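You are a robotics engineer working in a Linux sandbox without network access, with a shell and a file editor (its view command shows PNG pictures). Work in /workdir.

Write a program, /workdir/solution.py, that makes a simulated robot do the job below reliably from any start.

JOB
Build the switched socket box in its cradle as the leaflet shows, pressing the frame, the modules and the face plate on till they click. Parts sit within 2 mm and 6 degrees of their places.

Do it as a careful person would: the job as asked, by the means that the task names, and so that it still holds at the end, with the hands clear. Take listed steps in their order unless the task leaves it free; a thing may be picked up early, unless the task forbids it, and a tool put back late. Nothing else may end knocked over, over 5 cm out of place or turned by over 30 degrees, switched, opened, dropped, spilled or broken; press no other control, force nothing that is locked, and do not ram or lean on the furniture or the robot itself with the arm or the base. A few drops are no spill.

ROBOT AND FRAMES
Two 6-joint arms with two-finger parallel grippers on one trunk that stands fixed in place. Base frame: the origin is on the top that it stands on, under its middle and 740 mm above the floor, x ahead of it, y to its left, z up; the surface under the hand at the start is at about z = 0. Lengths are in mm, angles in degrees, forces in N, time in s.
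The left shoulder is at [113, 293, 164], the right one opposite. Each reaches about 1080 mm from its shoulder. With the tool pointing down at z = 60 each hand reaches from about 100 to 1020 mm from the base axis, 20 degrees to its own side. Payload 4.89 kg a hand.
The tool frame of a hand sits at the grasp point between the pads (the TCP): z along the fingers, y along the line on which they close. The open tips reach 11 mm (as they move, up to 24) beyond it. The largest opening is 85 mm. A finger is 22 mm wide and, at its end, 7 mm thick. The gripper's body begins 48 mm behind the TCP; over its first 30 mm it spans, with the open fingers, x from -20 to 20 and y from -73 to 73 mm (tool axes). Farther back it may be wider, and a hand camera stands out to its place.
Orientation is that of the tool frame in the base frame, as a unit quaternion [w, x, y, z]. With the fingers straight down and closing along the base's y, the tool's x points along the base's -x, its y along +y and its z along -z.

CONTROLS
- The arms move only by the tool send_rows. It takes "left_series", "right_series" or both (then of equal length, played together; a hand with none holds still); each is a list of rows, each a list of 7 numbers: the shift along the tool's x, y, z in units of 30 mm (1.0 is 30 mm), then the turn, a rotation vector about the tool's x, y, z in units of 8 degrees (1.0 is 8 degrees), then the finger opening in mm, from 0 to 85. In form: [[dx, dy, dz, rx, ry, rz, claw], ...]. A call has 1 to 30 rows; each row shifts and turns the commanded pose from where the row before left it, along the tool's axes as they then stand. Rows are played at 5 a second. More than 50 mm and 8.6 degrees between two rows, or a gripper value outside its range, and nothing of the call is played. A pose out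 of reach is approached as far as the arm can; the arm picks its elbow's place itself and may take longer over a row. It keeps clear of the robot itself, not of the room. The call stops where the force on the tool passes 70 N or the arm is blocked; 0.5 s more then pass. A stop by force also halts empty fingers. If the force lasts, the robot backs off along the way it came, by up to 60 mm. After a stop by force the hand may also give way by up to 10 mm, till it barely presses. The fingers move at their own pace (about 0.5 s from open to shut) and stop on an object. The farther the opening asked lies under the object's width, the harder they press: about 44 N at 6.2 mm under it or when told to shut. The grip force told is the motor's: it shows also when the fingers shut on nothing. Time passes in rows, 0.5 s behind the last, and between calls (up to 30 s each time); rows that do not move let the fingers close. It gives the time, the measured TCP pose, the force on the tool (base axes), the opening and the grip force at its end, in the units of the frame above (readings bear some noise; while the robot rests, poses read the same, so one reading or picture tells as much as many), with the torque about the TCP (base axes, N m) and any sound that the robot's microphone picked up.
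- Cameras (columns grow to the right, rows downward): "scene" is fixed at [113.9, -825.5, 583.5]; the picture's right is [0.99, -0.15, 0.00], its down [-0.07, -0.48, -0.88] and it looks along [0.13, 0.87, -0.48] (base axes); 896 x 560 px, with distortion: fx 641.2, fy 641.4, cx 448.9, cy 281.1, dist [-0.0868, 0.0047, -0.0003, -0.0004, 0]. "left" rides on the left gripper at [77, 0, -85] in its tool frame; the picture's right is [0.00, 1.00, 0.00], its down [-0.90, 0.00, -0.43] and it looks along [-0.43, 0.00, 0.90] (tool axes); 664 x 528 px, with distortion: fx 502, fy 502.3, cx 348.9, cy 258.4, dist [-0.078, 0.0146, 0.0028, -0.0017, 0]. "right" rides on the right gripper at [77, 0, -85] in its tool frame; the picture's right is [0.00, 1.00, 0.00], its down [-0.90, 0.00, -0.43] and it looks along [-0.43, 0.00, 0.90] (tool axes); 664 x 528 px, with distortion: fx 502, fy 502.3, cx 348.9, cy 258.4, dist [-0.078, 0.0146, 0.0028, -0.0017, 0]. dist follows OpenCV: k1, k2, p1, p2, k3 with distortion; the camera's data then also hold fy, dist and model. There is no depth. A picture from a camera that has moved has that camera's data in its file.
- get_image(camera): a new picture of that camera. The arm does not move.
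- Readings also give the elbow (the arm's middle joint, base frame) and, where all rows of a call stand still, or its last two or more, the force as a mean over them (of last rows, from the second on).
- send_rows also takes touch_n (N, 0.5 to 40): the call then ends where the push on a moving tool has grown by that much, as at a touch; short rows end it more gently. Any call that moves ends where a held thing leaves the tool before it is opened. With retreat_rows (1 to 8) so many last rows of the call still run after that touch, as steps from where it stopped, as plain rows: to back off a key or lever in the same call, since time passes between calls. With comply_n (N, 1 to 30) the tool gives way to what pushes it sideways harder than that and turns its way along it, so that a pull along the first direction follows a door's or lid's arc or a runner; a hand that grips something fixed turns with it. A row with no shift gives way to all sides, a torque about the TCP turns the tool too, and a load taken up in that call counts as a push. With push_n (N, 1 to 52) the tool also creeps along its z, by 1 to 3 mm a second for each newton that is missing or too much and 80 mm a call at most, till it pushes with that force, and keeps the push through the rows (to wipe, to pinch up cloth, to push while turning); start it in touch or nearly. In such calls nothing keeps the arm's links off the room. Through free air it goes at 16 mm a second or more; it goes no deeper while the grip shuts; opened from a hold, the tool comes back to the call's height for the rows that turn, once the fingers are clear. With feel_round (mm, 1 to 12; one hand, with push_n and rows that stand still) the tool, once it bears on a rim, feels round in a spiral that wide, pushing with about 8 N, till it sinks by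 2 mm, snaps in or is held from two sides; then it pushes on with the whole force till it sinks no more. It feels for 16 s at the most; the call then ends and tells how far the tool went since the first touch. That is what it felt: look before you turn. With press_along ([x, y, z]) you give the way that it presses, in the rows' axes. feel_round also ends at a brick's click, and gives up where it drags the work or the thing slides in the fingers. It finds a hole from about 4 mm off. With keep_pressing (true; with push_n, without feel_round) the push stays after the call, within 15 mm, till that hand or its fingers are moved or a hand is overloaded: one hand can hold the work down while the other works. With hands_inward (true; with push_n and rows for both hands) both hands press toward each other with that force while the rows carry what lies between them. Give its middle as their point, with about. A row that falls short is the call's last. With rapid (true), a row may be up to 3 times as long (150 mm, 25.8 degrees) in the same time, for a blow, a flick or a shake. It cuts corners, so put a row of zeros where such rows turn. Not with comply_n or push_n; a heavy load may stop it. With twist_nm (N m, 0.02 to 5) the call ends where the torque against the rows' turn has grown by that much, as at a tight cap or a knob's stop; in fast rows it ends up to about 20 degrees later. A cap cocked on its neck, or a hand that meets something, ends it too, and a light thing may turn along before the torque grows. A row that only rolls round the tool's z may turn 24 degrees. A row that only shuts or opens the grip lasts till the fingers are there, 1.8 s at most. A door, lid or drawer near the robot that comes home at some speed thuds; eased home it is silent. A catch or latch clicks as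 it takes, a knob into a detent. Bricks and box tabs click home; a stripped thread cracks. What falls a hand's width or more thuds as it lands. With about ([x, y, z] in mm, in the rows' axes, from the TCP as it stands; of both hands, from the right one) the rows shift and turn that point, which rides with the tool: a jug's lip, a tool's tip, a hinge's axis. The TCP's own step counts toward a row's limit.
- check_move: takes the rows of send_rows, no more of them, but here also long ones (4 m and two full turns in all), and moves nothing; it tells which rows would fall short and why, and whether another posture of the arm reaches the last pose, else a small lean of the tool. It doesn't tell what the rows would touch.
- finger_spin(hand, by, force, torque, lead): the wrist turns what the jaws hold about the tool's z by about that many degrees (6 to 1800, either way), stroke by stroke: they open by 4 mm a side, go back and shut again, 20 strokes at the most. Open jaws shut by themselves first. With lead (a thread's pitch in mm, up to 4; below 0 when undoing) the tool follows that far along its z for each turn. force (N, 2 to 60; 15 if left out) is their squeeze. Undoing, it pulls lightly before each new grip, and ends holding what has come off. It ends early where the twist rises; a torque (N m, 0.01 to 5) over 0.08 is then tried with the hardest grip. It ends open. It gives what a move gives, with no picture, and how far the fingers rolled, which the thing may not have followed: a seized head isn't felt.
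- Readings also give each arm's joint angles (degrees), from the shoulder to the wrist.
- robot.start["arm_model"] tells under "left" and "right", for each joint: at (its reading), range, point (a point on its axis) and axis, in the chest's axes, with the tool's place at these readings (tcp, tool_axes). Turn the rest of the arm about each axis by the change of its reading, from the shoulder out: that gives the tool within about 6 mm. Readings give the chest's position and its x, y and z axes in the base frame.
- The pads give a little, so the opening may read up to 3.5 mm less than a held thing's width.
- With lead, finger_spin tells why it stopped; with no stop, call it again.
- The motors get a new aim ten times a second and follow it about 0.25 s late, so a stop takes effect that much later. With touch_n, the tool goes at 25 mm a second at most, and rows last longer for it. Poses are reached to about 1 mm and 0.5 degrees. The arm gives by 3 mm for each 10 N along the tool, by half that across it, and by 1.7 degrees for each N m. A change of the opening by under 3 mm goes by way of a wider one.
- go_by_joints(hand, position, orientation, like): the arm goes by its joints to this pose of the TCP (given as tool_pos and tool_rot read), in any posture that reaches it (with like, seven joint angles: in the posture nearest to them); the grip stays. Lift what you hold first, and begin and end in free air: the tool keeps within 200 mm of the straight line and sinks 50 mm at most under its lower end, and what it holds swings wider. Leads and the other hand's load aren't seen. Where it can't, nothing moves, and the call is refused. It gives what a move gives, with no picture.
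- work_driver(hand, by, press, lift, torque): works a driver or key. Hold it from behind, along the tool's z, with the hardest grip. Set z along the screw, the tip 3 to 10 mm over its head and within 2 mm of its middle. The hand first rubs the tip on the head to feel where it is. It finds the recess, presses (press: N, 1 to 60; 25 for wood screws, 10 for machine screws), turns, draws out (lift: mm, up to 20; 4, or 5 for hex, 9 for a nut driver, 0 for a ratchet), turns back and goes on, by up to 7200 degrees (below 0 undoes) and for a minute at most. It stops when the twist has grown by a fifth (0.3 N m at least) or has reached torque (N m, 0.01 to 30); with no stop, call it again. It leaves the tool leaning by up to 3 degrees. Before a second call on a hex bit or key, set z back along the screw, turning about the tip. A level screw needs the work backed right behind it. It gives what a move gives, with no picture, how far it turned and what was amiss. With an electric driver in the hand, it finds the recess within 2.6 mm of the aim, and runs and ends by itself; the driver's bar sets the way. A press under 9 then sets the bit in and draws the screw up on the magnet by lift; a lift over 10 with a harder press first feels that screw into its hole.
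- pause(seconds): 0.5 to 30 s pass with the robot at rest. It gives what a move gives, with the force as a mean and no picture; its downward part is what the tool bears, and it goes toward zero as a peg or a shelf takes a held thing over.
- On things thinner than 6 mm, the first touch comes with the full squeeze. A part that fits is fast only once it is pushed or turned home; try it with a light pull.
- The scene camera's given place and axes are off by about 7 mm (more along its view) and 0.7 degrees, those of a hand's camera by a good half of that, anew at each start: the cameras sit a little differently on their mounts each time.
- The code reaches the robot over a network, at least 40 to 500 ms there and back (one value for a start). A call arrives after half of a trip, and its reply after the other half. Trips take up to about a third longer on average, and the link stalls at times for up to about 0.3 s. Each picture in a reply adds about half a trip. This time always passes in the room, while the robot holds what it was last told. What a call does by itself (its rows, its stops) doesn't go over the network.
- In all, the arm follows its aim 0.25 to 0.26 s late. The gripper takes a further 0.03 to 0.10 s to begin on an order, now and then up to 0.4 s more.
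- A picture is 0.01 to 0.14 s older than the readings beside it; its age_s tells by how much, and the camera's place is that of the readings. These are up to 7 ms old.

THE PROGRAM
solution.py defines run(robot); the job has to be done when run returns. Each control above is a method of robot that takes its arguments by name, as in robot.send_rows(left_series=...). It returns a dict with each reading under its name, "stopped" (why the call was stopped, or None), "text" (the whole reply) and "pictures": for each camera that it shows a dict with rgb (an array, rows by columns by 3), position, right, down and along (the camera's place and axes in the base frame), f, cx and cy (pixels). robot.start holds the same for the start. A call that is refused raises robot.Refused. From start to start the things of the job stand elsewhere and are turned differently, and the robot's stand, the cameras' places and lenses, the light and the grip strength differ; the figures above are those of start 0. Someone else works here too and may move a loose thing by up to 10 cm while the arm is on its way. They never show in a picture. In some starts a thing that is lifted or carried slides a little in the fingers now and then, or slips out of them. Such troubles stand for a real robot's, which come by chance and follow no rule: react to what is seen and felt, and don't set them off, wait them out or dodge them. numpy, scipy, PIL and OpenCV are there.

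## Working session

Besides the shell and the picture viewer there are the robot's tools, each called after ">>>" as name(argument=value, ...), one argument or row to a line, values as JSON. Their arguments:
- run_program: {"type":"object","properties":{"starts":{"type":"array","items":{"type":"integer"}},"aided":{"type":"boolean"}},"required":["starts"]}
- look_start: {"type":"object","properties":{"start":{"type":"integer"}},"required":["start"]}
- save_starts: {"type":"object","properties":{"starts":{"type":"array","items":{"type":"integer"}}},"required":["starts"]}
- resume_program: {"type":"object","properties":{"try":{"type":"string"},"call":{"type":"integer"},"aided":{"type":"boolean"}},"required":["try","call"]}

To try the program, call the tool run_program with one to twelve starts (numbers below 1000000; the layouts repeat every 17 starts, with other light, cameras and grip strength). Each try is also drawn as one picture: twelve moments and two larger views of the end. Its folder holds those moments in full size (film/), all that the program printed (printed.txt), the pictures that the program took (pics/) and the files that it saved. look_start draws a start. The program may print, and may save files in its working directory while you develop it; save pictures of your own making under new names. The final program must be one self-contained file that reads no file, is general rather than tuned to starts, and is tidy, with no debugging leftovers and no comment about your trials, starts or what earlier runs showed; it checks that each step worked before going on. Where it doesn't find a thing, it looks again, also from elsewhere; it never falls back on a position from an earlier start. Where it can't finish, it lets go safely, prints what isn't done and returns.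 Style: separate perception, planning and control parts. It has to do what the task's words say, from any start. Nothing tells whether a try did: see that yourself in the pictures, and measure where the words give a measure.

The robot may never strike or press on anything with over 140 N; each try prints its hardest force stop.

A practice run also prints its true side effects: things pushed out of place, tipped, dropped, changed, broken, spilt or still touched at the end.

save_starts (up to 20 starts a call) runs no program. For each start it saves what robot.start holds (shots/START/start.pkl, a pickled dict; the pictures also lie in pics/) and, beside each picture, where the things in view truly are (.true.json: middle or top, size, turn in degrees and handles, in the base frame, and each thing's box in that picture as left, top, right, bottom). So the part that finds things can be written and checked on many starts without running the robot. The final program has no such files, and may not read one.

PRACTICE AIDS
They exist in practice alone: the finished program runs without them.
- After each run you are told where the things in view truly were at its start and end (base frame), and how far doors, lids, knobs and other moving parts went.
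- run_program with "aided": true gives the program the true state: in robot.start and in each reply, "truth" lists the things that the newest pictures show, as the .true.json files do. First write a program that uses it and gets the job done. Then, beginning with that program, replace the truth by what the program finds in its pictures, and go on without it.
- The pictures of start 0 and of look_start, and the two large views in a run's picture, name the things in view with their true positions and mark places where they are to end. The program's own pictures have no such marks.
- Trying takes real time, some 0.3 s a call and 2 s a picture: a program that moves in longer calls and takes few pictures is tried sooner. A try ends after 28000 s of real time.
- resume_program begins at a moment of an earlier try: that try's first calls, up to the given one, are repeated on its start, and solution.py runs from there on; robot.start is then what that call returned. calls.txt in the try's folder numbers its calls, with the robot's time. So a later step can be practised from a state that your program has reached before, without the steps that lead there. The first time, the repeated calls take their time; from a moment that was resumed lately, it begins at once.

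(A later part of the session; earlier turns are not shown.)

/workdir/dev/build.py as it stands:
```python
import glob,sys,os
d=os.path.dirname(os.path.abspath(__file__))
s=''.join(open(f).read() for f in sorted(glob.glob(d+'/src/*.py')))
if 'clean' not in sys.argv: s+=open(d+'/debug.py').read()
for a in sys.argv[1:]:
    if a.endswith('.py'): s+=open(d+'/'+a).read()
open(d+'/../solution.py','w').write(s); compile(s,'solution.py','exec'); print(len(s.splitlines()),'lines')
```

```bash
cd /workdir/dev; grep -c BAD /tmp/odd1.txt /tmp/odd2.txt /tmp/false0.txt /tmp/false2.txt; diff /tmp/odd1.txt /tmp/odd2.txt; diff /tmp/false0.txt /tmp/false2.txt | head -60; cat xdrop.py; cat debug.py
```

```text
/tmp/odd1.txt:5
/tmp/odd2.txt:3
/tmp/false0.txt:1
/tmp/false2.txt:0
6c6,8
< ok  013_start105 [286, 289] [300. -38.  16.] ('rd entry', 90) cord entry t90 c0.53 e0.59 [0.7 0.  0.2]
---
> ok  013_start105 [286, 289] [300. -38.  16.] ('rd entry', 90) cord entry t90 c0.78 e0.68 [0.7 0.  0.2]
> ok  013_start105 [292, 295] [298. -41.  23.] ('rd entry', 90) cord entry t90 c0.75 e0.69 [ 0.9 -0.1  0.2]
> ok  013_start105 [310, 313] [305. -24.  22.] ('rd entry', 90) cord entry t90 c0.74 e0.80 [ 0.2 -0.1 -0.3]
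25,27c27
< BAD 013_start105 [109, 112] [306. -36.  16.] ('rd entry', 90) face plate t90 c-0.30 e0.11 [-13.4 -19.2  33.6]
< BAD 013_start105 [292, 295] [298. -41.  23.] ('rd entry', 90) cord entry t0 c0.41 e0.34 [ 3.1  0.4 -2.9]
< BAD 013_start105 [310, 313] [305. -24.  22.] ('rd entry', 90) cord entry t90 c0.41 e0.27 [ 0.5 -2.1 -0.7]
---
> BAD 013_start105 [109, 112] [306. -36.  16.] ('rd entry', 90) cord entry t0 c0.59 e0.54 [ 2.3  0.  -1.9]
1,2c1,3
< ok  013_start102 [325, 328] [ 529. -375.   13.] None outlet t6 c0.57 e0.27 
< ok  013_start102 [331, 334] [ 521. -456.   14.] None outlet t0 c0.44 e0.23 
---
> ok  013_start102 [325, 328] [ 529. -375.   13.] None outlet t2 c0.48 e0.29 
> ok  013_start102 [331, 334] [ 521. -456.   14.] None outlet t18 c0.50 e0.24 
> ok  013_start102 [82, 85] [264. 126.  20.] None cord entry t90 c0.22 e0.31 
5c6
< ok  013_start103 [136, 139] [253.  76.  20.] None None 
---
> ok  013_start103 [136, 139] [253.  76.  20.] None frame t0 c0.28 e0.16 
8,9c9,10
< ok  013_start103 [437, 444] [ 261. -543.   15.] None face plate t65 c0.67 e0.16 
< ok  013_start103 [537, 540] [87. 53. 15.] None outlet t180 c-0.33 e0.05 
---
> ok  013_start103 [437, 444] [ 261. -543.   15.] None None 
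> ok  013_start103 [537, 540] [87. 53. 15.] None None 
22,27c23,28
< ok  013_start105 [80, 83] [263. -27.  20.] None cord entry t90 c0.33 e0.10 
< ok  013_start107 [110, 113] [266.  24.  26.] None cord entry t0 c0.21 e0.17 
< ok  013_start107 [116, 119] [304.  24.  26.] None cord entry t90 c0.15 e0.18 
< ok  013_start108 [84, 87] [261. -80.  20.] None cord entry t180 c0.24 e0.17 
< ok  013_start108 [90, 93] [303. -93.  20.] None frame t0 c0.24 e0.17 
< ok  013_start108 [96, 99] [ 263. -178.   23.] None frame t4 c0.22 e0.19 
---
> ok  013_start105 [80, 83] [263. -27.  20.] None cord entry t0 c0.19 e0.09 
> ok  013_start107 [110, 113] [266.  24.  26.] None None 
> ok  013_start107 [116, 119] [304.  24.  26.] None None 
> ok  013_start108 [84, 87] [261. -80.  20.] None cord entry t90 c0.14 e0.06 
> ok  013_start108 [90, 93] [303. -93.  20.] None None 
> ok  013_start108 [96, 99] [ 263. -178.   23.] None None 
29,30c30,31
< ok  013_start111 [99, 102] [306.  29.  20.] None cord entry t90 c-0.23 e0.15 
< ok  013_start113 [378, 381] [223. -45.  22.] None outlet t180 c0.12 e0.26 
---
> ok  013_start111 [99, 102] [306.  29.  20.] None None 
> ok  013_start113 [378, 381] [223. -45.  22.] None None 
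32,36c33,36
< ok  013_start113 [500, 503] [ 488. -430.   10.] None outlet t10 c0.47 e0.21 
< ok  013_start113 [506, 509] [ 469. -512.   10.] None outlet t12 c0.43 e0.29 
< ok  013_start113 [512, 515] [ 535. -585.   13.] None face plate t90 c0.68 e0.08 
< ok  013_start113 [524, 527] [224. -37.  59.] None outlet t83 c0.09 e0.26 
< BAD 013_start102 [82, 85] [264. 126.  20.] None cord entry t86 c0.41 e0.49 
---
> ok  013_start113 [500, 503] [ 488. -430.   10.] None outlet t18 c0.46 e0.21 
> ok  013_start113 [506, 509] [ 469. -512.   10.] None outlet t12 c0.37 e0.29 
> ok  013_start113 [512, 515] [ 535. -585.   13.] None None 
> ok  013_start113 [524, 527] [224. -37.  59.] None None 


# ---- practice experiment: lets parts go over the open shell to exercise the recovery
_ins, _dropped, _next = Hands.insert, set(), Job.next_step
DROP_STEPS, LAST = (0, 1, 2), 2
SETBACKS_PER_STEP = 5
def _insert(self, step):
    if step in DROP_STEPS and step not in _dropped:
        _dropped.add(step)
        rng = np.random.default_rng(int(abs(self.bench.shell[0, 3]) * 1000) + step)
        for _ in range(10):
            spot = apply(self.bench.shell, (rng.uniform(-48, 48), rng.uniform(-26, 20), rng.uniform(46, 62)))
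            goal = turned_in_place(self.over_seat(step, 0.0), turn('z', rng.uniform(-40, 40)))
            goal = shift(*(spot - (goal @ self.hold.pose)[:3, 3])) @ goal
            if self.travel(goal): break
        _log('DROP', step, apply(inverse(self.bench.shell), spot))
        self.arm.set_claw(self.hold.width + 10); self.arm.set_claw(self.hold.width - SQUEEZE)
        self.check_hold()
    return _ins(self, step)
Hands.insert = _insert
Job.next_step = lambda self: None if _next(self) is None or _next(self) > LAST else _next(self)


# ---- development logging
import pickle, time, traceback, copy
_S = dict(clock=0.0, calls=0, depth=0, truth=[], views=[], t0=time.time(), fits=[], meas=[])
_NAME = {'green terminal block': TERMINAL, 'black cord entry': ENTRY, 'grey mounting frame': FRAME, 'red switch module': SWITCH, 'outlet module': OUTLET, 'face plate': PLATE}
def _log(*a):
    np.set_printoptions(precision=1, suppress=True, linewidth=200)
    with open('log.txt', 'a') as f: print('%4d %5.0f' % (_S['calls'], _S['clock']), ' ' * _S['depth'], *a, file=f)
def _fmt(x):
    if isinstance(x, Sighting): return '<%s %s t%.0f c%.2f e%.2f s%.1f%s>' % (x.kind.name, x.middle.round(), x.tilt, x.colours, x.edges, x.share, ' I' * x.inspected)
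    if isinstance(x, Kind): return x.name
    if isinstance(x, Grasp): return 'G(w%.0f g%.0f a%.0f %s%s)' % (x.width, x.gape, x.aside, x.pose[:3, 3].round(), '' if x.rest is None else ' rest%s' % x.rest[2, :3].round())
    if isinstance(x, View): return 'V%d' % x.number
    if isinstance(x, np.ndarray) and x.shape == (4, 4): return 'P%s z%s h%.1f' % (x[:3, 3].round(1), x[:3, 2].round(1), heading(x[:3, 0]))
    if isinstance(x, (list, tuple)): return '[' + ' '.join(map(_fmt, x[:7])) + ']'
    if isinstance(x, (float, np.floating)): return '%.1f' % x
    return str(x)[:60] if not callable(x) else ''
def _true(kind, middle):
    ts = [t for t in _S['truth'] if t['name'] in _NAME]
    if not ts: return ''
    t = min(ts, key=lambda t: np.linalg.norm(middle - t['centre']))
    return 'TRUE %s err%s yaw%.0f tilt%.0f' % ('' if _NAME[t['name']] is kind else t['name'] + '!!', (middle - t['centre']).round(1), t['yaw'], t['tilt'])
class _Robot:
    def __init__(self, robot): self.r, self.start, self.Refused = robot, robot.start, robot.Refused
    def __getattr__(self, name):
        def call(**k):
            _S['calls'] += 1
            o = getattr(self.r, name)(**k)
            _S['clock'] = o.get('clock', _S['clock'])
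            if name == 'get_image' and 'truth' in o: _S['truth'] = o['truth']
            heard = [l for l in o['text'].splitlines() if l.startswith('heard')]
            if name == 'send_rows' and (o['stopped'] or heard):
                side = 'left' if 'left_series' in k else 'right'
                _log('   !', str(o['stopped'])[:90], heard, o[side + '_tool_pos'], o[side + '_contact_force'], o[side + '_opening'])
            if name == 'check_move' and 'fall short' in o['text']: _log('   check:', o['text'][:200].replace('\n', ' '))
            return o
        return call
def _wrap(cls, name, after=None, quiet=False):
    f = getattr(cls, name)
    def g(self, *a, **k):
        if not quiet: _log(name, *map(_fmt, a))
        _S['depth'] += 1; _S['fits'].clear(); _S['meas'].clear()
        try: r = f(self, *a, **k)
        finally: _S['depth'] -= 1
        if after: after(self, r, *a)
        return r
    setattr(cls, name, g)
_look = Arm.look
def _look2(self):
    v = _look(self); v.number = _S['calls']; b = _S['job'].bench; h = _S['job'].hands.hold
    with open('views.pkl', 'ab') as f:
        pickle.dump(dict(n=v.number, side=self.side, tool=self.tool, mount=self.mount, opening=self.opening, truth=_S['truth'], focal=v.focal, centre=v.centre, dist=v.distortion,
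                         shell=b.shell, board=b.board, leaflet=b.leaflet, done=set(b.done), loose=[(p.kind.name, p.pose, p.colours, p.edges, p.share, p.distance, p.inspected) for p in b.loose],
                         hold=h and (h.kind.name, h.pose, h.width, h.seen)), f)
    return v
Arm.look = _look2
_fit, _meas = fit_edges, measure
def fit_edges(*a):
    r = _fit(*a); _S['fits'].append(r[1]); return r
def measure(*a):
    r = _meas(*a); _S['meas'].append(r); return r
def _hold_after(b, r, view, hold):
    placed = view.tool @ hold.pose; was = _S.get('hold'); _S['hold'] = hold.pose
    _log('  hold', _fmt(view), 'q%.2f/%.2f' % (_S['fits'][0], max(_S['fits'][1:])), 'in tool', apply(hold.pose, hold.kind.shape.middle), 'pitch%.1f' % np.degrees(np.arcsin(hold.pose[0, 2])),
         'h%.1f' % heading(placed[:3, 0]), _true(hold.kind, apply(placed, hold.kind.shape.middle)))
_wrap(Bench, 'track_hold', _hold_after, True)
_wrap(Bench, 'track_shell', lambda b, r, view, *a: _log('  shell', _fmt(view), 'q' + '/'.join('%.2f' % q for q in _S['fits']), _fmt(b.shell)), True)
_wrap(Bench, 'track_part', lambda b, r, view, part: _log('  part', _fmt(view), r, _fmt(_S['meas'][-1:]), 'h%.1f' % heading(part.pose[:3, 0]), _true(part.kind, part.middle)), True)
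_wrap(Bench, 'state_of', lambda b, r, views, step: _log('  state', step, _fmt(views), ['SEATED', 'ENTERED', 'ASTRAY'][r], *[_fmt(s) for s in _S['meas'][:1] + [max(_S['meas'], key=lambda s: s.merit)]], untwist(inverse(b.seat(step)) @ _S['meas'][0].pose)), True)
_wrap(Bench, 'examine', lambda b, r, views, part: _log('  examined', _fmt(views), *[_fmt(p) + 'h%.1f ' % heading(p.pose[:3, 0]) + _true(p.kind, p.middle) for p in b.loose if np.linalg.norm(p.middle - part.middle) < 40]), True)
_wrap(Job, 'get_bearings', lambda j, r: (_log('  leaflet', _fmt(j.bench.leaflet), 'board', _fmt(j.bench.board)), [_log('   ', _fmt(p)) for p in j.bench.loose]))
_wrap(Job, 'calibrate', lambda j, r, c: _log('  cal', _fmt(r), _fmt(j.bench.shell), _fmt(j.hands.arm.mount), np.round(np.array(_S['fits'][-12:]) * 100)))
for _n in ('fetch', 'inspect', 'change_over', 'secure', 'check_inner_parts'): _wrap(Job, _n)
_wrap(Job, 'seek', lambda j, r, *a: _log('  sought', _fmt(r)), True)
_wrap(Hands, 'pick', lambda h, r, *a: _log('  picked', r, h.arm.side, h.arm.opening))
_wrap(Hands, 'insert', lambda h, r, *a: _log('  inserted', r))
_wrap(Hands, 'press', lambda h, r, *a: _log('  pressed', r))
_wrap(Hands, 'line_up', lambda h, r, step, height: _log('  lined', untwist(inverse(h.bench.seat(step)) @ h.arm.tool @ h.hold.pose)), True)
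_wrap(Hands, 'let_go')
_wrap(Arm, 'feel_for_opening')
_wrap(Arm, 'go_back')
_wrap(Hands, 'lay_down')
_wrap(Hands, 'slide', lambda h, r, part, path: _log('  slid', r, len(path), apply(inverse(h.bench.shell), part.middle), 'h%.0f' % heading(part.pose[:3, 0])))
_wrap(Hands, 'withdraw')
_wrap(Hands, 'travel', lambda h, r, goal, *a: r or _log('  no way', _fmt(goal)), True)
_settle, _go = Arm.settle, Arm.go
def _settle2(self, goal, *a, **k):
    _S['trail'] = [untwist(inverse(goal) @ self.tool)]
    r = _settle(self, goal, *a, **k)
    with open('settle.txt', 'a') as f: print(_S['calls'], a, ' | '.join(' '.join('%.2f' % x for x in v) for v in _S.pop('trail')), file=f)
    return r
def _go2(self, goal, **k):
    r = _go(self, goal, **k); _S.get('trail', []).append(untwist(inverse(goal) @ self.tool)); return r
Arm.settle, Arm.go = _settle2, _go2
_init, _proceed, _run = Job.__init__, Job.proceed, run
def _init2(self, robot): _init(self, robot); _S['job'] = self
def _proceed2(self):
    try: _proceed(self)
    except Exception as e:
        _log('SETBACK', repr(e)[:200]); raise
Job.__init__, Job.proceed = _init2, _proceed2
def run(robot):
    try: _run(_Robot(robot))
    except Exception:
        _log(traceback.format_exc()); print(traceback.format_exc()[-700:])
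    _log('END cpu %.0f real %.0f' % (time.process_time(), time.time() - _S['t0']))
```

```bash
cd /workdir/dev; cat src/35_grasp.py
```

```text
# ======================================================================================
# Planning: grasps and places
# ======================================================================================

APPROACH = 26.0
RELEASE_GAP = 8.0
ROOMY = [(14.0, 0.0), (7.0, 0.0)]       # how much wider than a part the fingers open, and how far off its middle they come in
TIGHT = [(7.0, 2.0), (7.0, -2.0), (4.5, 0.0), (4.5, 1.0), (4.5, -1.0)]
SLIDING_STEP = np.array([2.5, 2.5, 7.5])


@dataclass
class Grasp:
    """A way to take hold of a part."""
    pose: np.ndarray            # the tool's pose in the part's frame
    width: float                # the part's width between the pads
    gape: float = 0.0           # the opening on the way to it
    aside: float = 0.0          # how far off the part's middle the open fingers stand
    flip: float = 0.0           # the turn about its own z with which the part is to go into its seat
    rest: np.ndarray = None     # or the way in which it is to be laid down


def load_spheres(hold):
    shape = hold.kind.shape
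    points = apply(hold.pose, np.vstack([shape.sample(60)[0], box(*zip(shape.low, shape.high))]))
    return np.c_[points, np.full(len(points), 1.0)]


def can_work(space, tool, openings, room):
    """Whether the hand can come to a pose along its z and has this much room there at each of these openings."""
    for back in (0.0, 12.0, APPROACH, 45.0):
        stage = tool @ shift(z=-back)
        if space.arm_room(stage, max(openings)) < (6.5 if back >= APPROACH else 3.0):
            return False
        if min(space.finger_room(stage, opening) for opening in openings) < room:
            return False
    return True


def with_gape(space, placed, grasp, gapes=ROOMY):
    """The grasp with the first of some openings that has room round a part at a pose, or None."""
    for extra, aside in gapes:
        if can_work(space, placed @ grasp.pose @ shift(y=aside), (grasp.width, grasp.width + extra), 0.7):
            return replace(grasp, gape=grasp.width + extra, aside=aside)
    return None


def joint_way(space, start, end):
    angles = [space.kinematics.joints(tool) for tool in (start, end)]
    return np.inf if angles[1] is None else 0.0 if angles[0] is None else float(np.abs(angles[1] - angles[0]).sum())


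def fitting_grasps(space, part, step, seat, near):
    """Grasps by which a part can be picked up and put into a step's seat, the best first."""
    kind, space = part.kind, space.without(part)
    width, top = 2 * kind.grip_zone[:, 1].max(), kind.grip_zone[:, 2].max()
    outward = np.sign(LEAFLET_STEPS[step][1][0, 3])
    slides = [2.5 * outward] if kind in MODULES else [0.0, 0.3 * kind.shape.half[0], -0.3 * kind.shape.half[0]]
    for slide, tilt in itertools.product(slides, (0.0, 10.0, -10.0)):
        options = []
        for hand_flip, flip in itertools.product((0.0, 180.0), repeat=2):
            rise = top - kind.grip_depth + 11.0 * np.sin(np.radians(abs(tilt)))
            in_seat = shift(slide, 0.0, rise) @ turn("y", tilt) @ turn("z", hand_flip) @ TOOL_DOWN @ shift(z=-tip_depth(width))
            grasp = Grasp(turn("z", flip) @ in_seat, width, flip=flip)
            pick, place = part.pose @ grasp.pose, seat @ in_seat
            cost = joint_way(space, near, pick) + joint_way(space, pick, place) + 200.0 * (outward * in_seat[0, 0] > 0.0)
            options.append((cost, place, grasp))
        for _, place, grasp in sorted(options, key=lambda option: option[0]):
            if can_work(space, place, (width, width + RELEASE_GAP), 0.0) and (grasp := with_gape(space, part.pose, grasp)):
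                yield grasp


def pressing_poses(space, step, seat, near):
    """The tool's poses with the finger tips on a step's part in its seat."""
    kind = LEAFLET_STEPS[step][0]
    top = shift(z=kind.grip_zone[:, 2].max())
    tools = [seat @ top @ turn("z", flip) @ TOOL_DOWN @ shift(z=-tip_depth(kind.press_opening)) for flip in (0.0, 180.0)]
    tools = [tool for tool in tools if space.arm_room(tool, kind.press_opening) > 3.0]
    return sorted(tools, key=lambda tool: joint_way(space, near, tool))


def rolls(kind, placed):
    """The axes across which a part can be held, each with a way to lay it down as it lies or nearer to upright, the best first."""
    options = []
    for axis, rest in itertools.product((1, 0, 2), kind.ways_to_lie):
        level = abs(placed[2, axis]) < 0.6 and abs(rest[2, axis]) < 0.15
        farthest = 125.0 if rest[2, 2] > placed[2, 2] + 0.5 else 60.0
        if level and kind.shape.half[axis] < 35.0 and angle_between(rest[2, :3], placed[2, :3]) < farthest:
            options.append((axis, rest))
    return sorted(options, key=lambda option: -round(option[1][2, 2]))


def pinches(shape, axes):
    """Places for the finger tips in a frame whose y is the closing line, with the width held and the area touched at each."""
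    points, areas, materials = shape.skin
    points, areas = apply(inverse(axes), points), areas @ axes[:3, 1]
    nearest = points[np.abs(points[:, 0]) < 15.0, 2].min()
    tips = np.array([(x, 0.0, nearest + depth) for x in range(-12, 13, 3) for depth in range(3, 23)])
    reaches, touched = [], []
    for sign in (1.0, -1.0):
        face = sign * areas > 0.1
        inside = np.minimum(11.0 - np.abs(points[face, 0] - tips[:, :1]), tips[:, 2:] - points[face, 2])
        heights = np.where(inside > -2.0, sign * points[face, 1], -100.0)
        reaches.append(heights.max(axis=1))
        worth = np.where(materials[face] == RED, -1000.0, sign * areas[face])
        touched.append(((inside > 0.0) & (heights > reaches[-1][:, None] - 0.4)) @ worth)
    tips[:, 1] = (reaches[0] - reaches[1]) / 2
    return tips, reaches[0] + reaches[1], np.minimum(*touched)


def grasps_across(kind, placed, axis, rest):
    """Grasps across one of a part's axes that keep the hand off the surface as it lies now and as it is to lie, firmest first."""
    direction, options = np.eye(3)[axis], []
    lying = [shift(z=-apply(placed, kind.shape.corners)[:, 2].min()) @ placed, rest]
    downs = [unit(-way[2, :3] * (1.0 - direction)) for way in lying]
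    for tilt in np.arange(-56.0, 57.0, 7.0):
        along = twist(np.r_[0.0, 0.0, 0.0, tilt * direction])[:3, :3] @ unit(downs[0] + downs[1])
        if max(angle_between(along, down) for down in downs) > 67.0:
            continue
        axes = pose(np.array([np.cross(direction, along), direction, along]).T, kind.shape.middle)
        tips, widths, areas = pinches(kind.shape, axes)
        corners = np.array([apply(way @ axes, tips + (x, 0.0, 0.0))[:, 2] for way in lying for x in (-11.0, 11.0)])
        usable = (areas > 10.0) & (corners.min(axis=0) > 1.3)
        for slide in np.unique(tips[:, 0]):
            for i, flip in itertools.product(np.flatnonzero(usable & (tips[:, 0] == slide))[::-4], (0.0, 180.0)):
                tool = axes @ shift(*tips[i]) @ turn("z", flip) @ shift(z=-tip_depth(widths[i]))
                if min(lowest(way @ tool, HAND_SPHERES) for way in lying) > 6.0:
                    merit = 50.0 * np.log(min(areas[i], 200.0)) - abs(tilt) - abs(slide)
                    options.append((merit, Grasp(tool, round(widths[i], 1), rest=rest)))
    return [grasp for _, grasp in sorted(options, key=lambda option: -option[0])]


def free_spots(bench, kind, near):
    """Level places with room for a part and the fingers; first those close to the box, on the side of a point."""
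    cell, scene = 5.0, bench.full_scene(edges=0.0)
    ground = np.dstack(np.meshgrid(np.arange(-10.0, 520.0, cell), np.arange(-480.0, 481.0, cell)))
    levels = level_under(scene, ground.reshape(-1, 2)).reshape(ground.shape[:2]).astype(np.float32)
    reach = cv2.getStructuringElement(cv2.MORPH_ELLIPSE, (2 * int((np.hypot(*kind.shape.half[:2]) + 25.0) / cell) + 1,) * 2)
    highest = cv2.dilate(levels, reach, borderValue=100.0)
    free = (highest - cv2.erode(levels, reach) < 1.0) & (highest < BOARD_THICKNESS + 2.0) & (np.linalg.norm(ground, axis=2) > 160.0)
    spots = np.dstack([ground, levels])[::6, ::6][free[::6, ::6]]
    return spots[np.argsort(np.linalg.norm(spots - (near + 2.0 * bench.shell[:3, 3]) / 3.0, axis=1))]


def resting_places(space, spots, hold, rest, tool):
    """Poses at free spots in which a part held like this can be laid down and be taken up again, the nearest first."""
    next_grasps = [grasp for roll in rolls(hold.kind, rest)[:1] for grasp in grasps_across(hold.kind, rest, *roll)[:16]]
    for spot in spots[:25]:
        places = [shift(*spot) @ turn("z", yaw) @ rest for yaw in range(0, 360, 20)]
        for place in sorted(places, key=lambda place: joint_way(space, tool, place @ inverse(hold.pose))):
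            if can_work(space, shift(z=2.0) @ place @ inverse(hold.pose), (hold.width, hold.width + 2 * RELEASE_GAP), 0.5):
                if any(with_gape(space, place, grasp) for grasp in next_grasps):
                    yield place


def rolling_grasps(space, bench, part):
    """Grasps by which a part can be moved to a free spot and, if it does not stand, be rolled nearer to upright."""
    space, spots = space.without(part), free_spots(bench, part.kind, part.middle)
    for gapes, (axis, rest) in itertools.product((ROOMY, TIGHT), rolls(part.kind, part.pose)):
        free = (with_gape(space, part.pose, grasp, gapes) for grasp in grasps_across(part.kind, part.pose, axis, rest))
        for grasp in itertools.islice(filter(None, free), 12):
            hold = Hold(part.kind, inverse(grasp.pose), grasp.width)
            if next(resting_places(space, spots, hold, rest, part.pose @ grasp.pose), None) is not None:
                yield grasp


def finger_rests(space, part):
    """Tool poses with the shut finger tips on top of a part: for each turn of the hand the one nearest to its middle."""
    points = apply(part.pose, part.kind.shape.sample(500)[0])
    top = points[points[:, 2] > points[:, 2].max() - 1.5]
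    offsets, yaws = sorted(itertools.product(range(-12, 13, 2), repeat=2), key=np.linalg.norm), list(range(0, 360, 30))
    for offset in offsets:
        for yaw in list(yaws):
            tips = shift(*top.mean(axis=0)[:2] + offset, top[:, 2].max()) @ turn("z", yaw) @ TOOL_DOWN
            tool = tips @ shift(z=-tip_depth(0.0))
            if np.all(np.abs(apply(inverse(tips), top)[:, :2]) < (10.0, 6.0), axis=1).mean() > 0.15 and can_work(space, tool, (0.0,), 1.0):
                yaws.remove(yaw)
                yield tool


def foot_spheres(part):
    """Small spheres along the rim of a part's underside."""
    points, areas, _ = part.kind.shape.skin
    points, normals = apply(part.pose, points), unit(areas) @ part.pose[:3, :3].T
    rim = (points[:, 2] < points[:, 2].min() + 3.0) & (np.abs(normals[:, 2]) < 0.7)
    return np.c_[(points - 1.2 * normals)[rim, :2], np.tile((points[:, 2].min() + 2.0, 1.2), (rim.sum(), 1))]


def sliding_moves(space, part, tool):
    """The moves, each from the start, by which the finger tips best slide a part to where there is room to take hold of it."""
    grasps = [grasp for roll in rolls(part.kind, part.pose) for grasp in grasps_across(part.kind, part.pose, *roll)]
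    grasps = [grasp for grasp in grasps if angle_between((part.pose @ grasp.pose)[:3, 2], -UP) < 8.0]
    grasps, foot, pivot = grasps[::2 * (len(grasps) // 20) + 1], foot_spheres(part), part.middle
    steps = [(step, np.linalg.norm(step * SLIDING_STEP * (1.0, 1.0, 0.25))) for step in itertools.product((-1, 0, 1), repeat=3)]
    queue, ways, best = [(0.0, (0, 0, 0), None)], {None: []}, (200.0, [])
    while grasps and queue and queue[0][0] < best[0] and len(ways) < 8000:
        cost, node, before = heapq.heappop(queue)
        if node in ways:
            continue
        x, y, yaw = node * SLIDING_STEP
        move = shift(*pivot) @ shift(x, y) @ turn("z", yaw) @ shift(*-pivot)
        ways[node] = ways[before] + [move]
        if space.finger_room(move @ tool, 0.0) < 1.0 or space.kinematics.joints(move @ tool) is None:
            continue
        rubbing = max(-space.room(carried(move, foot)), 0.0)
        room = max(space.finger_room(move @ part.pose @ grasp.pose, grasp.width + 4.5) for grasp in grasps)
        total = cost + 8.0 * max(4.0 - room, 0.0) + 20.0 * rubbing
        if room > 1.0 and before is not None and total < best[0]:
            best = (total, ways[node])
        for step, length in steps:
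            heapq.heappush(queue, (cost + length * (1.0 + 5.0 * rubbing), tuple(a + b for a, b in zip(node, step)), node))
    return best[1]


def sliding_paths(space, part):
    """Paths of the tool that slide a part out of close quarters."""
    space = space.without(part)
    for tool in itertools.islice(finger_rests(space, part), 4):
        path = [move @ tool for move in sliding_moves(space, part, tool)]
        if path and all(space.arm_room(stage, 0.0) > 3.0 for stage in path):
            yield path
```

```bash
cd /workdir/dev; cat src/25_bench.py
```

```text
# ======================================================================================
# Perception: what is known about the bench
# ======================================================================================

AS_SEEN = np.array([2.0, 2.0, 0.7, 0.7, 0.7, 3.0])
AS_TAKEN = np.array([1.2, 1.2, 0.5, 0.4, 0.5, 0.7])
STILL_IN_FINGERS = np.array([0.15, 0.15, 0.1, 0.1, 0.2, 0.1])
SLID_IN_FINGERS = np.array([3.0, 0.7, 3.0, 0.7, 6.0, 0.7])
SLIDES = [(0.0, 0.0, 0.0), (0.0, 3.0, 0.0), (0.0, 6.0, 0.0), (3.0, 0.0, 0.0), (-3.0, 0.0, 0.0), (0.0, 1.5, 8.0), (0.0, 1.5, -8.0)]
SHELL_PLAY = np.array([1.5, 1.5, 0.2, 0.05, 0.05, 0.7])
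BOARD_PUSHED = np.array([8.0, 8.0, 0.2, 0.05, 0.05, 3.0])
NEAR_SEAT = np.array([1.5, 1.5, 2.0, 3.0, 3.0, 3.0])
OVER_SEAT = np.array([2.0, 2.0, 3.5, 7.0, 7.0, 4.0])
CLEAR_EDGES = 0.45
SEATED, ENTERED, ASTRAY = range(3)
TRUNK = [((0.0, 0.0, 0.0), (0.0, 0.0, 45.0), 55.0),
         ((48.0, 0.0, 90.0), (-80.0, 0.0, 90.0), 36.0),
         ((0.0, 0.0, 50.0), (-200.0, 0.0, 1000.0), 30.0)]


@dataclass
class Hold:
    """A part in the fingers: its pose in the tool frame and its width between the pads."""
    kind: Kind
    pose: np.ndarray
    width: float
    seen: bool = False


def same_place(first, second):
    """Whether two sightings exclude each other. A small part that is clearly seen may lie within a big one."""
    small, big = sorted(part.kind.shape.half.max() for part in (first, second))
    if big > 2.5 * small and min(first.edges, second.edges) > CLEAR_EDGES:
        return False
    return any(np.all(np.abs(apply(inverse(one.pose), other.middle) - one.kind.shape.middle) < one.kind.shape.half + 5.0)
               for one, other in ((first, second), (second, first)))


class Bench:
    """Where the fixed things stand, how far the steps are, where the loose parts lie, where some were lost and where none is."""

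    def __init__(self, feet):
        self.shell = self.board_turn = self.leaflet = None
        self.located = False
        self.begun, self.done = set(), set()
        self.loose, self.hints, self.dismissed = [], [], []
        columns = TRUNK + [((*foot[:2], 0.0), (*foot[:2], 200.0), 85.0) for foot in feet]
        self.robot = Shape([(np.vstack([disc(x, y, radius, (max(z - radius / 2, 0.0), z + radius / 2)) for x, y, z in ends]), UNKNOWN)
                            for *ends, radius in columns])

    @property
    def board(self):
        return None if self.board_turn is None else on_board(self.shell) @ self.board_turn

    @property
    def box(self):
        return box_shape(tuple(sorted(self.done)))

    def kinds_left(self):
        return list(dict.fromkeys(kind for step, (kind, _) in enumerate(LEAFLET_STEPS) if step not in self.done))

    def seat(self, step):
        return self.shell @ LEAFLET_STEPS[step][1]

    def surroundings(self):
        things = [(BOARD, self.board), (self.robot, np.eye(4)), (LEAFLET, self.leaflet)]
        return [(shape, placed) for shape, placed in things if placed is not None]

    def scene(self):
        """Everything but the loose parts, as shapes with their poses."""
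        return self.surroundings() + ([] if self.shell is None else [(self.box, self.shell)])

    def full_scene(self, but=None, edges=CLEAR_EDGES):
        """The scene together with those loose parts that were seen clearly enough."""
        return self.scene() + [(part.kind.shape, part.pose) for part in self.loose if part is not but and part.edges > edges]

    def on_table(self, spot):
        before_leaflet = self.leaflet is None or apply(inverse(self.leaflet), spot)[0] < 170.0
        return spot[0] > -70.0 and abs(spot[1]) < 650.0 and before_leaflet

    def forget(self, part):
        self.loose = [other for other in self.loose if not same_place(other, part)]

    def note(self, part):
        """Enters a loose part, in the place of whatever was thought to lie there."""
        part.failures = max(other.failures for other in self.loose + [part] if same_place(other, part))
        self.forget(part)
        self.loose.append(part)

    def on_box(self, part):
        return bool(np.all(np.abs(apply(inverse(self.shell), part.middle)[:2]) < SHELL.shape.half[:2] + 8.0))

    def likeliest(self, kind):
        """The most promising loose part of a kind; failing that, a module that lies so that its kind is hard to tell."""
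        shown = [part for part in self.loose if part.share > 0.4]
        parts = ([part for part in shown if part.kind is kind]
                 or [part for part in shown if kind in MODULES and part.kind in MODULES and part.tilt > 45.0])
        return max(parts, key=lambda part: part.clarity + 0.2 * (part.tilt < 45.0) + self.on_box(part) - part.failures, default=None)

    def plausible(self, part):
        """Whether a sighting is worth keeping: not unclear where a close look has shown no part, nor in the box without a cause."""
        def near(spots, distance):
            return any(np.linalg.norm(part.middle - spot) < distance for spot in spots)

        doubtful = part.edges < CLEAR_EDGES and near(self.dismissed, 35.0) or self.on_box(part) and not near(self.hints, 130.0)
        return part.middle[2] < 80.0 and not doubtful

    def take_in(self, view):
        """Brings the list of loose parts up to date with a view."""
        evidence = Evidence(view, self.scene())
        for part in self.loose:
            if view.inside(view.project(part.middle)):
                colours, share = agreement(evidence, part.kind.shape, part.pose)
                if share > 0.5 and colours < -0.1:
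                    self.forget(part)
        for part in find_parts(view, self.scene(), self.kinds_left(), self.on_table):
            rivals = [other for other in self.loose if same_place(other, part) and other.kind in self.kinds_left()]
            if self.plausible(part) and all(part.clarity > other.clarity for other in rivals):
                self.note(part)

    def examine(self, views, part):
        """Replaces a sighting by what close views show at its place."""
        for view in views:
            self.take_in(view)
        self.forget(part)
        seen = scrutinise([Evidence(view, self.full_scene()) for view in views], part.middle, self.kinds_left())
        if seen is not None and seen.edges > 0.4 and seen.colours > 0.1:
            self.note(replace(seen, inspected=True, failures=part.failures))
            return
        self.dismissed.append(part.middle)
        if part.edges > CLEAR_EDGES:
            self.hints.append(part.middle)

    def track_part(self, view, part):
        """Corrects a loose part's pose by a view, unless it is hidden; tells whether it may still lie there."""
        evidence = Evidence(view, self.full_scene(part))
        if agreement(evidence, part.kind.shape, part.pose)[1] < 0.4:
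            return True
        seen = measure([evidence], part.kind, part.pose, AS_SEEN)
        if seen.colours > 0.1 and seen.edges > 0.4:
            part.pose = seen.pose
        return part.pose is seen.pose

    def track_shell(self, view, others=()):
        """Follows the shell within its play in the cradle, or a small push of the board; tells whether it was seen."""
        scene = [*self.surroundings(), *others]
        placed, edges = fit_edges([view], self.box, self.shell, scene, on_board(self.shell), SHELL_PLAY)
        if edges < CLEAR_EDGES:
            rough = fit_colours([Evidence(view, scene)], self.box, on_board(self.shell), BOARD_PUSHED)
            pushed = fit_edges([view], self.box, rough, scene, on_board(rough), SHELL_PLAY)
            placed, edges = max((placed, edges), pushed, key=lambda fit: fit[1])
        if edges > 0.33:
            self.shell = placed
        return edges > 0.33

    def track_hold(self, view, hold):
        """Follows how a part sits in the fingers: as it was taken or last seen, unless it has clearly slid."""
        shape, scene, expected = hold.kind.shape, self.scene(), view.tool @ hold.pose
        sigmas, reaches = (STILL_IN_FINGERS, (2.0, 1.5)) if hold.seen else (AS_TAKEN, (6.0, 4.0, 2.5, 1.5))
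        placed, edges = fit_edges([view], shape, expected, scene, expected, sigmas, reaches, view.tool)
        pads = view.tool @ shift(z=tip_depth(hold.width) - 4.0)
        starts = [pads @ shift(x, 0.0, z) @ turn("y", pitch) @ inverse(pads) @ expected for x, z, pitch in SLIDES]
        slid, quality = max((fit_edges([view], shape, start, scene, expected, SLID_IN_FINGERS, (7.0, 3.0, 1.5), view.tool)
                             for start in starts), key=lambda fit: fit[1])
        if quality > edges + 0.12:
            placed, edges = slid, quality
        if edges > 0.3:
            hold.pose, hold.seen = inverse(view.tool) @ placed, True

    def state_of(self, views, step):
        """Whether the views show a step's part in its seat, on its way into it, or not there."""
        kind, seat = LEAFLET_STEPS[step][0], self.seat(step)
        scene = self.surroundings() + [(box_shape(tuple(sorted(self.done - {step}))), self.shell)]
        evidences = [Evidence(view, scene) for view in views]
        seen = measure(evidences, kind, seat, NEAR_SEAT)
        for share in (0.25, 0.6, 0.9):
            higher = measure(evidences, kind, shift(z=share * kind.lead_in) @ seat, OVER_SEAT)
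            seen = higher if higher.merit > seen.merit + 0.05 else seen
        offset = untwist(inverse(seat @ shift(*kind.shape.middle)) @ seen.pose @ shift(*kind.shape.middle))
        sideways, tilt = np.hypot(*offset[:2]), np.hypot(*offset[3:5])
        if seen.colours < -0.1 or seen.edges < 0.3 or sideways > 3.0 or tilt > 15.0 or abs(offset[5]) > 7.0:
            return ASTRAY
        return SEATED if np.linalg.norm(offset[:3]) < 1.9 and offset[2] < 1.2 and tilt < 4.5 else ENTERED
```

```bash
cd /workdir/dev; python3 build.py xdrop.py; cp -r src src_020; ls ../runs | tail -20
```

```text
2296 lines
017_start113
017_start114
017_start115
017_start116
017_start119
017_start122
018_start136
018_start137
018_start138
018_start139
018_start141
018_start143
018_start144
018_start145
018_start149
018_start150
018_start151
018_start152
019_start139
020_start139
```

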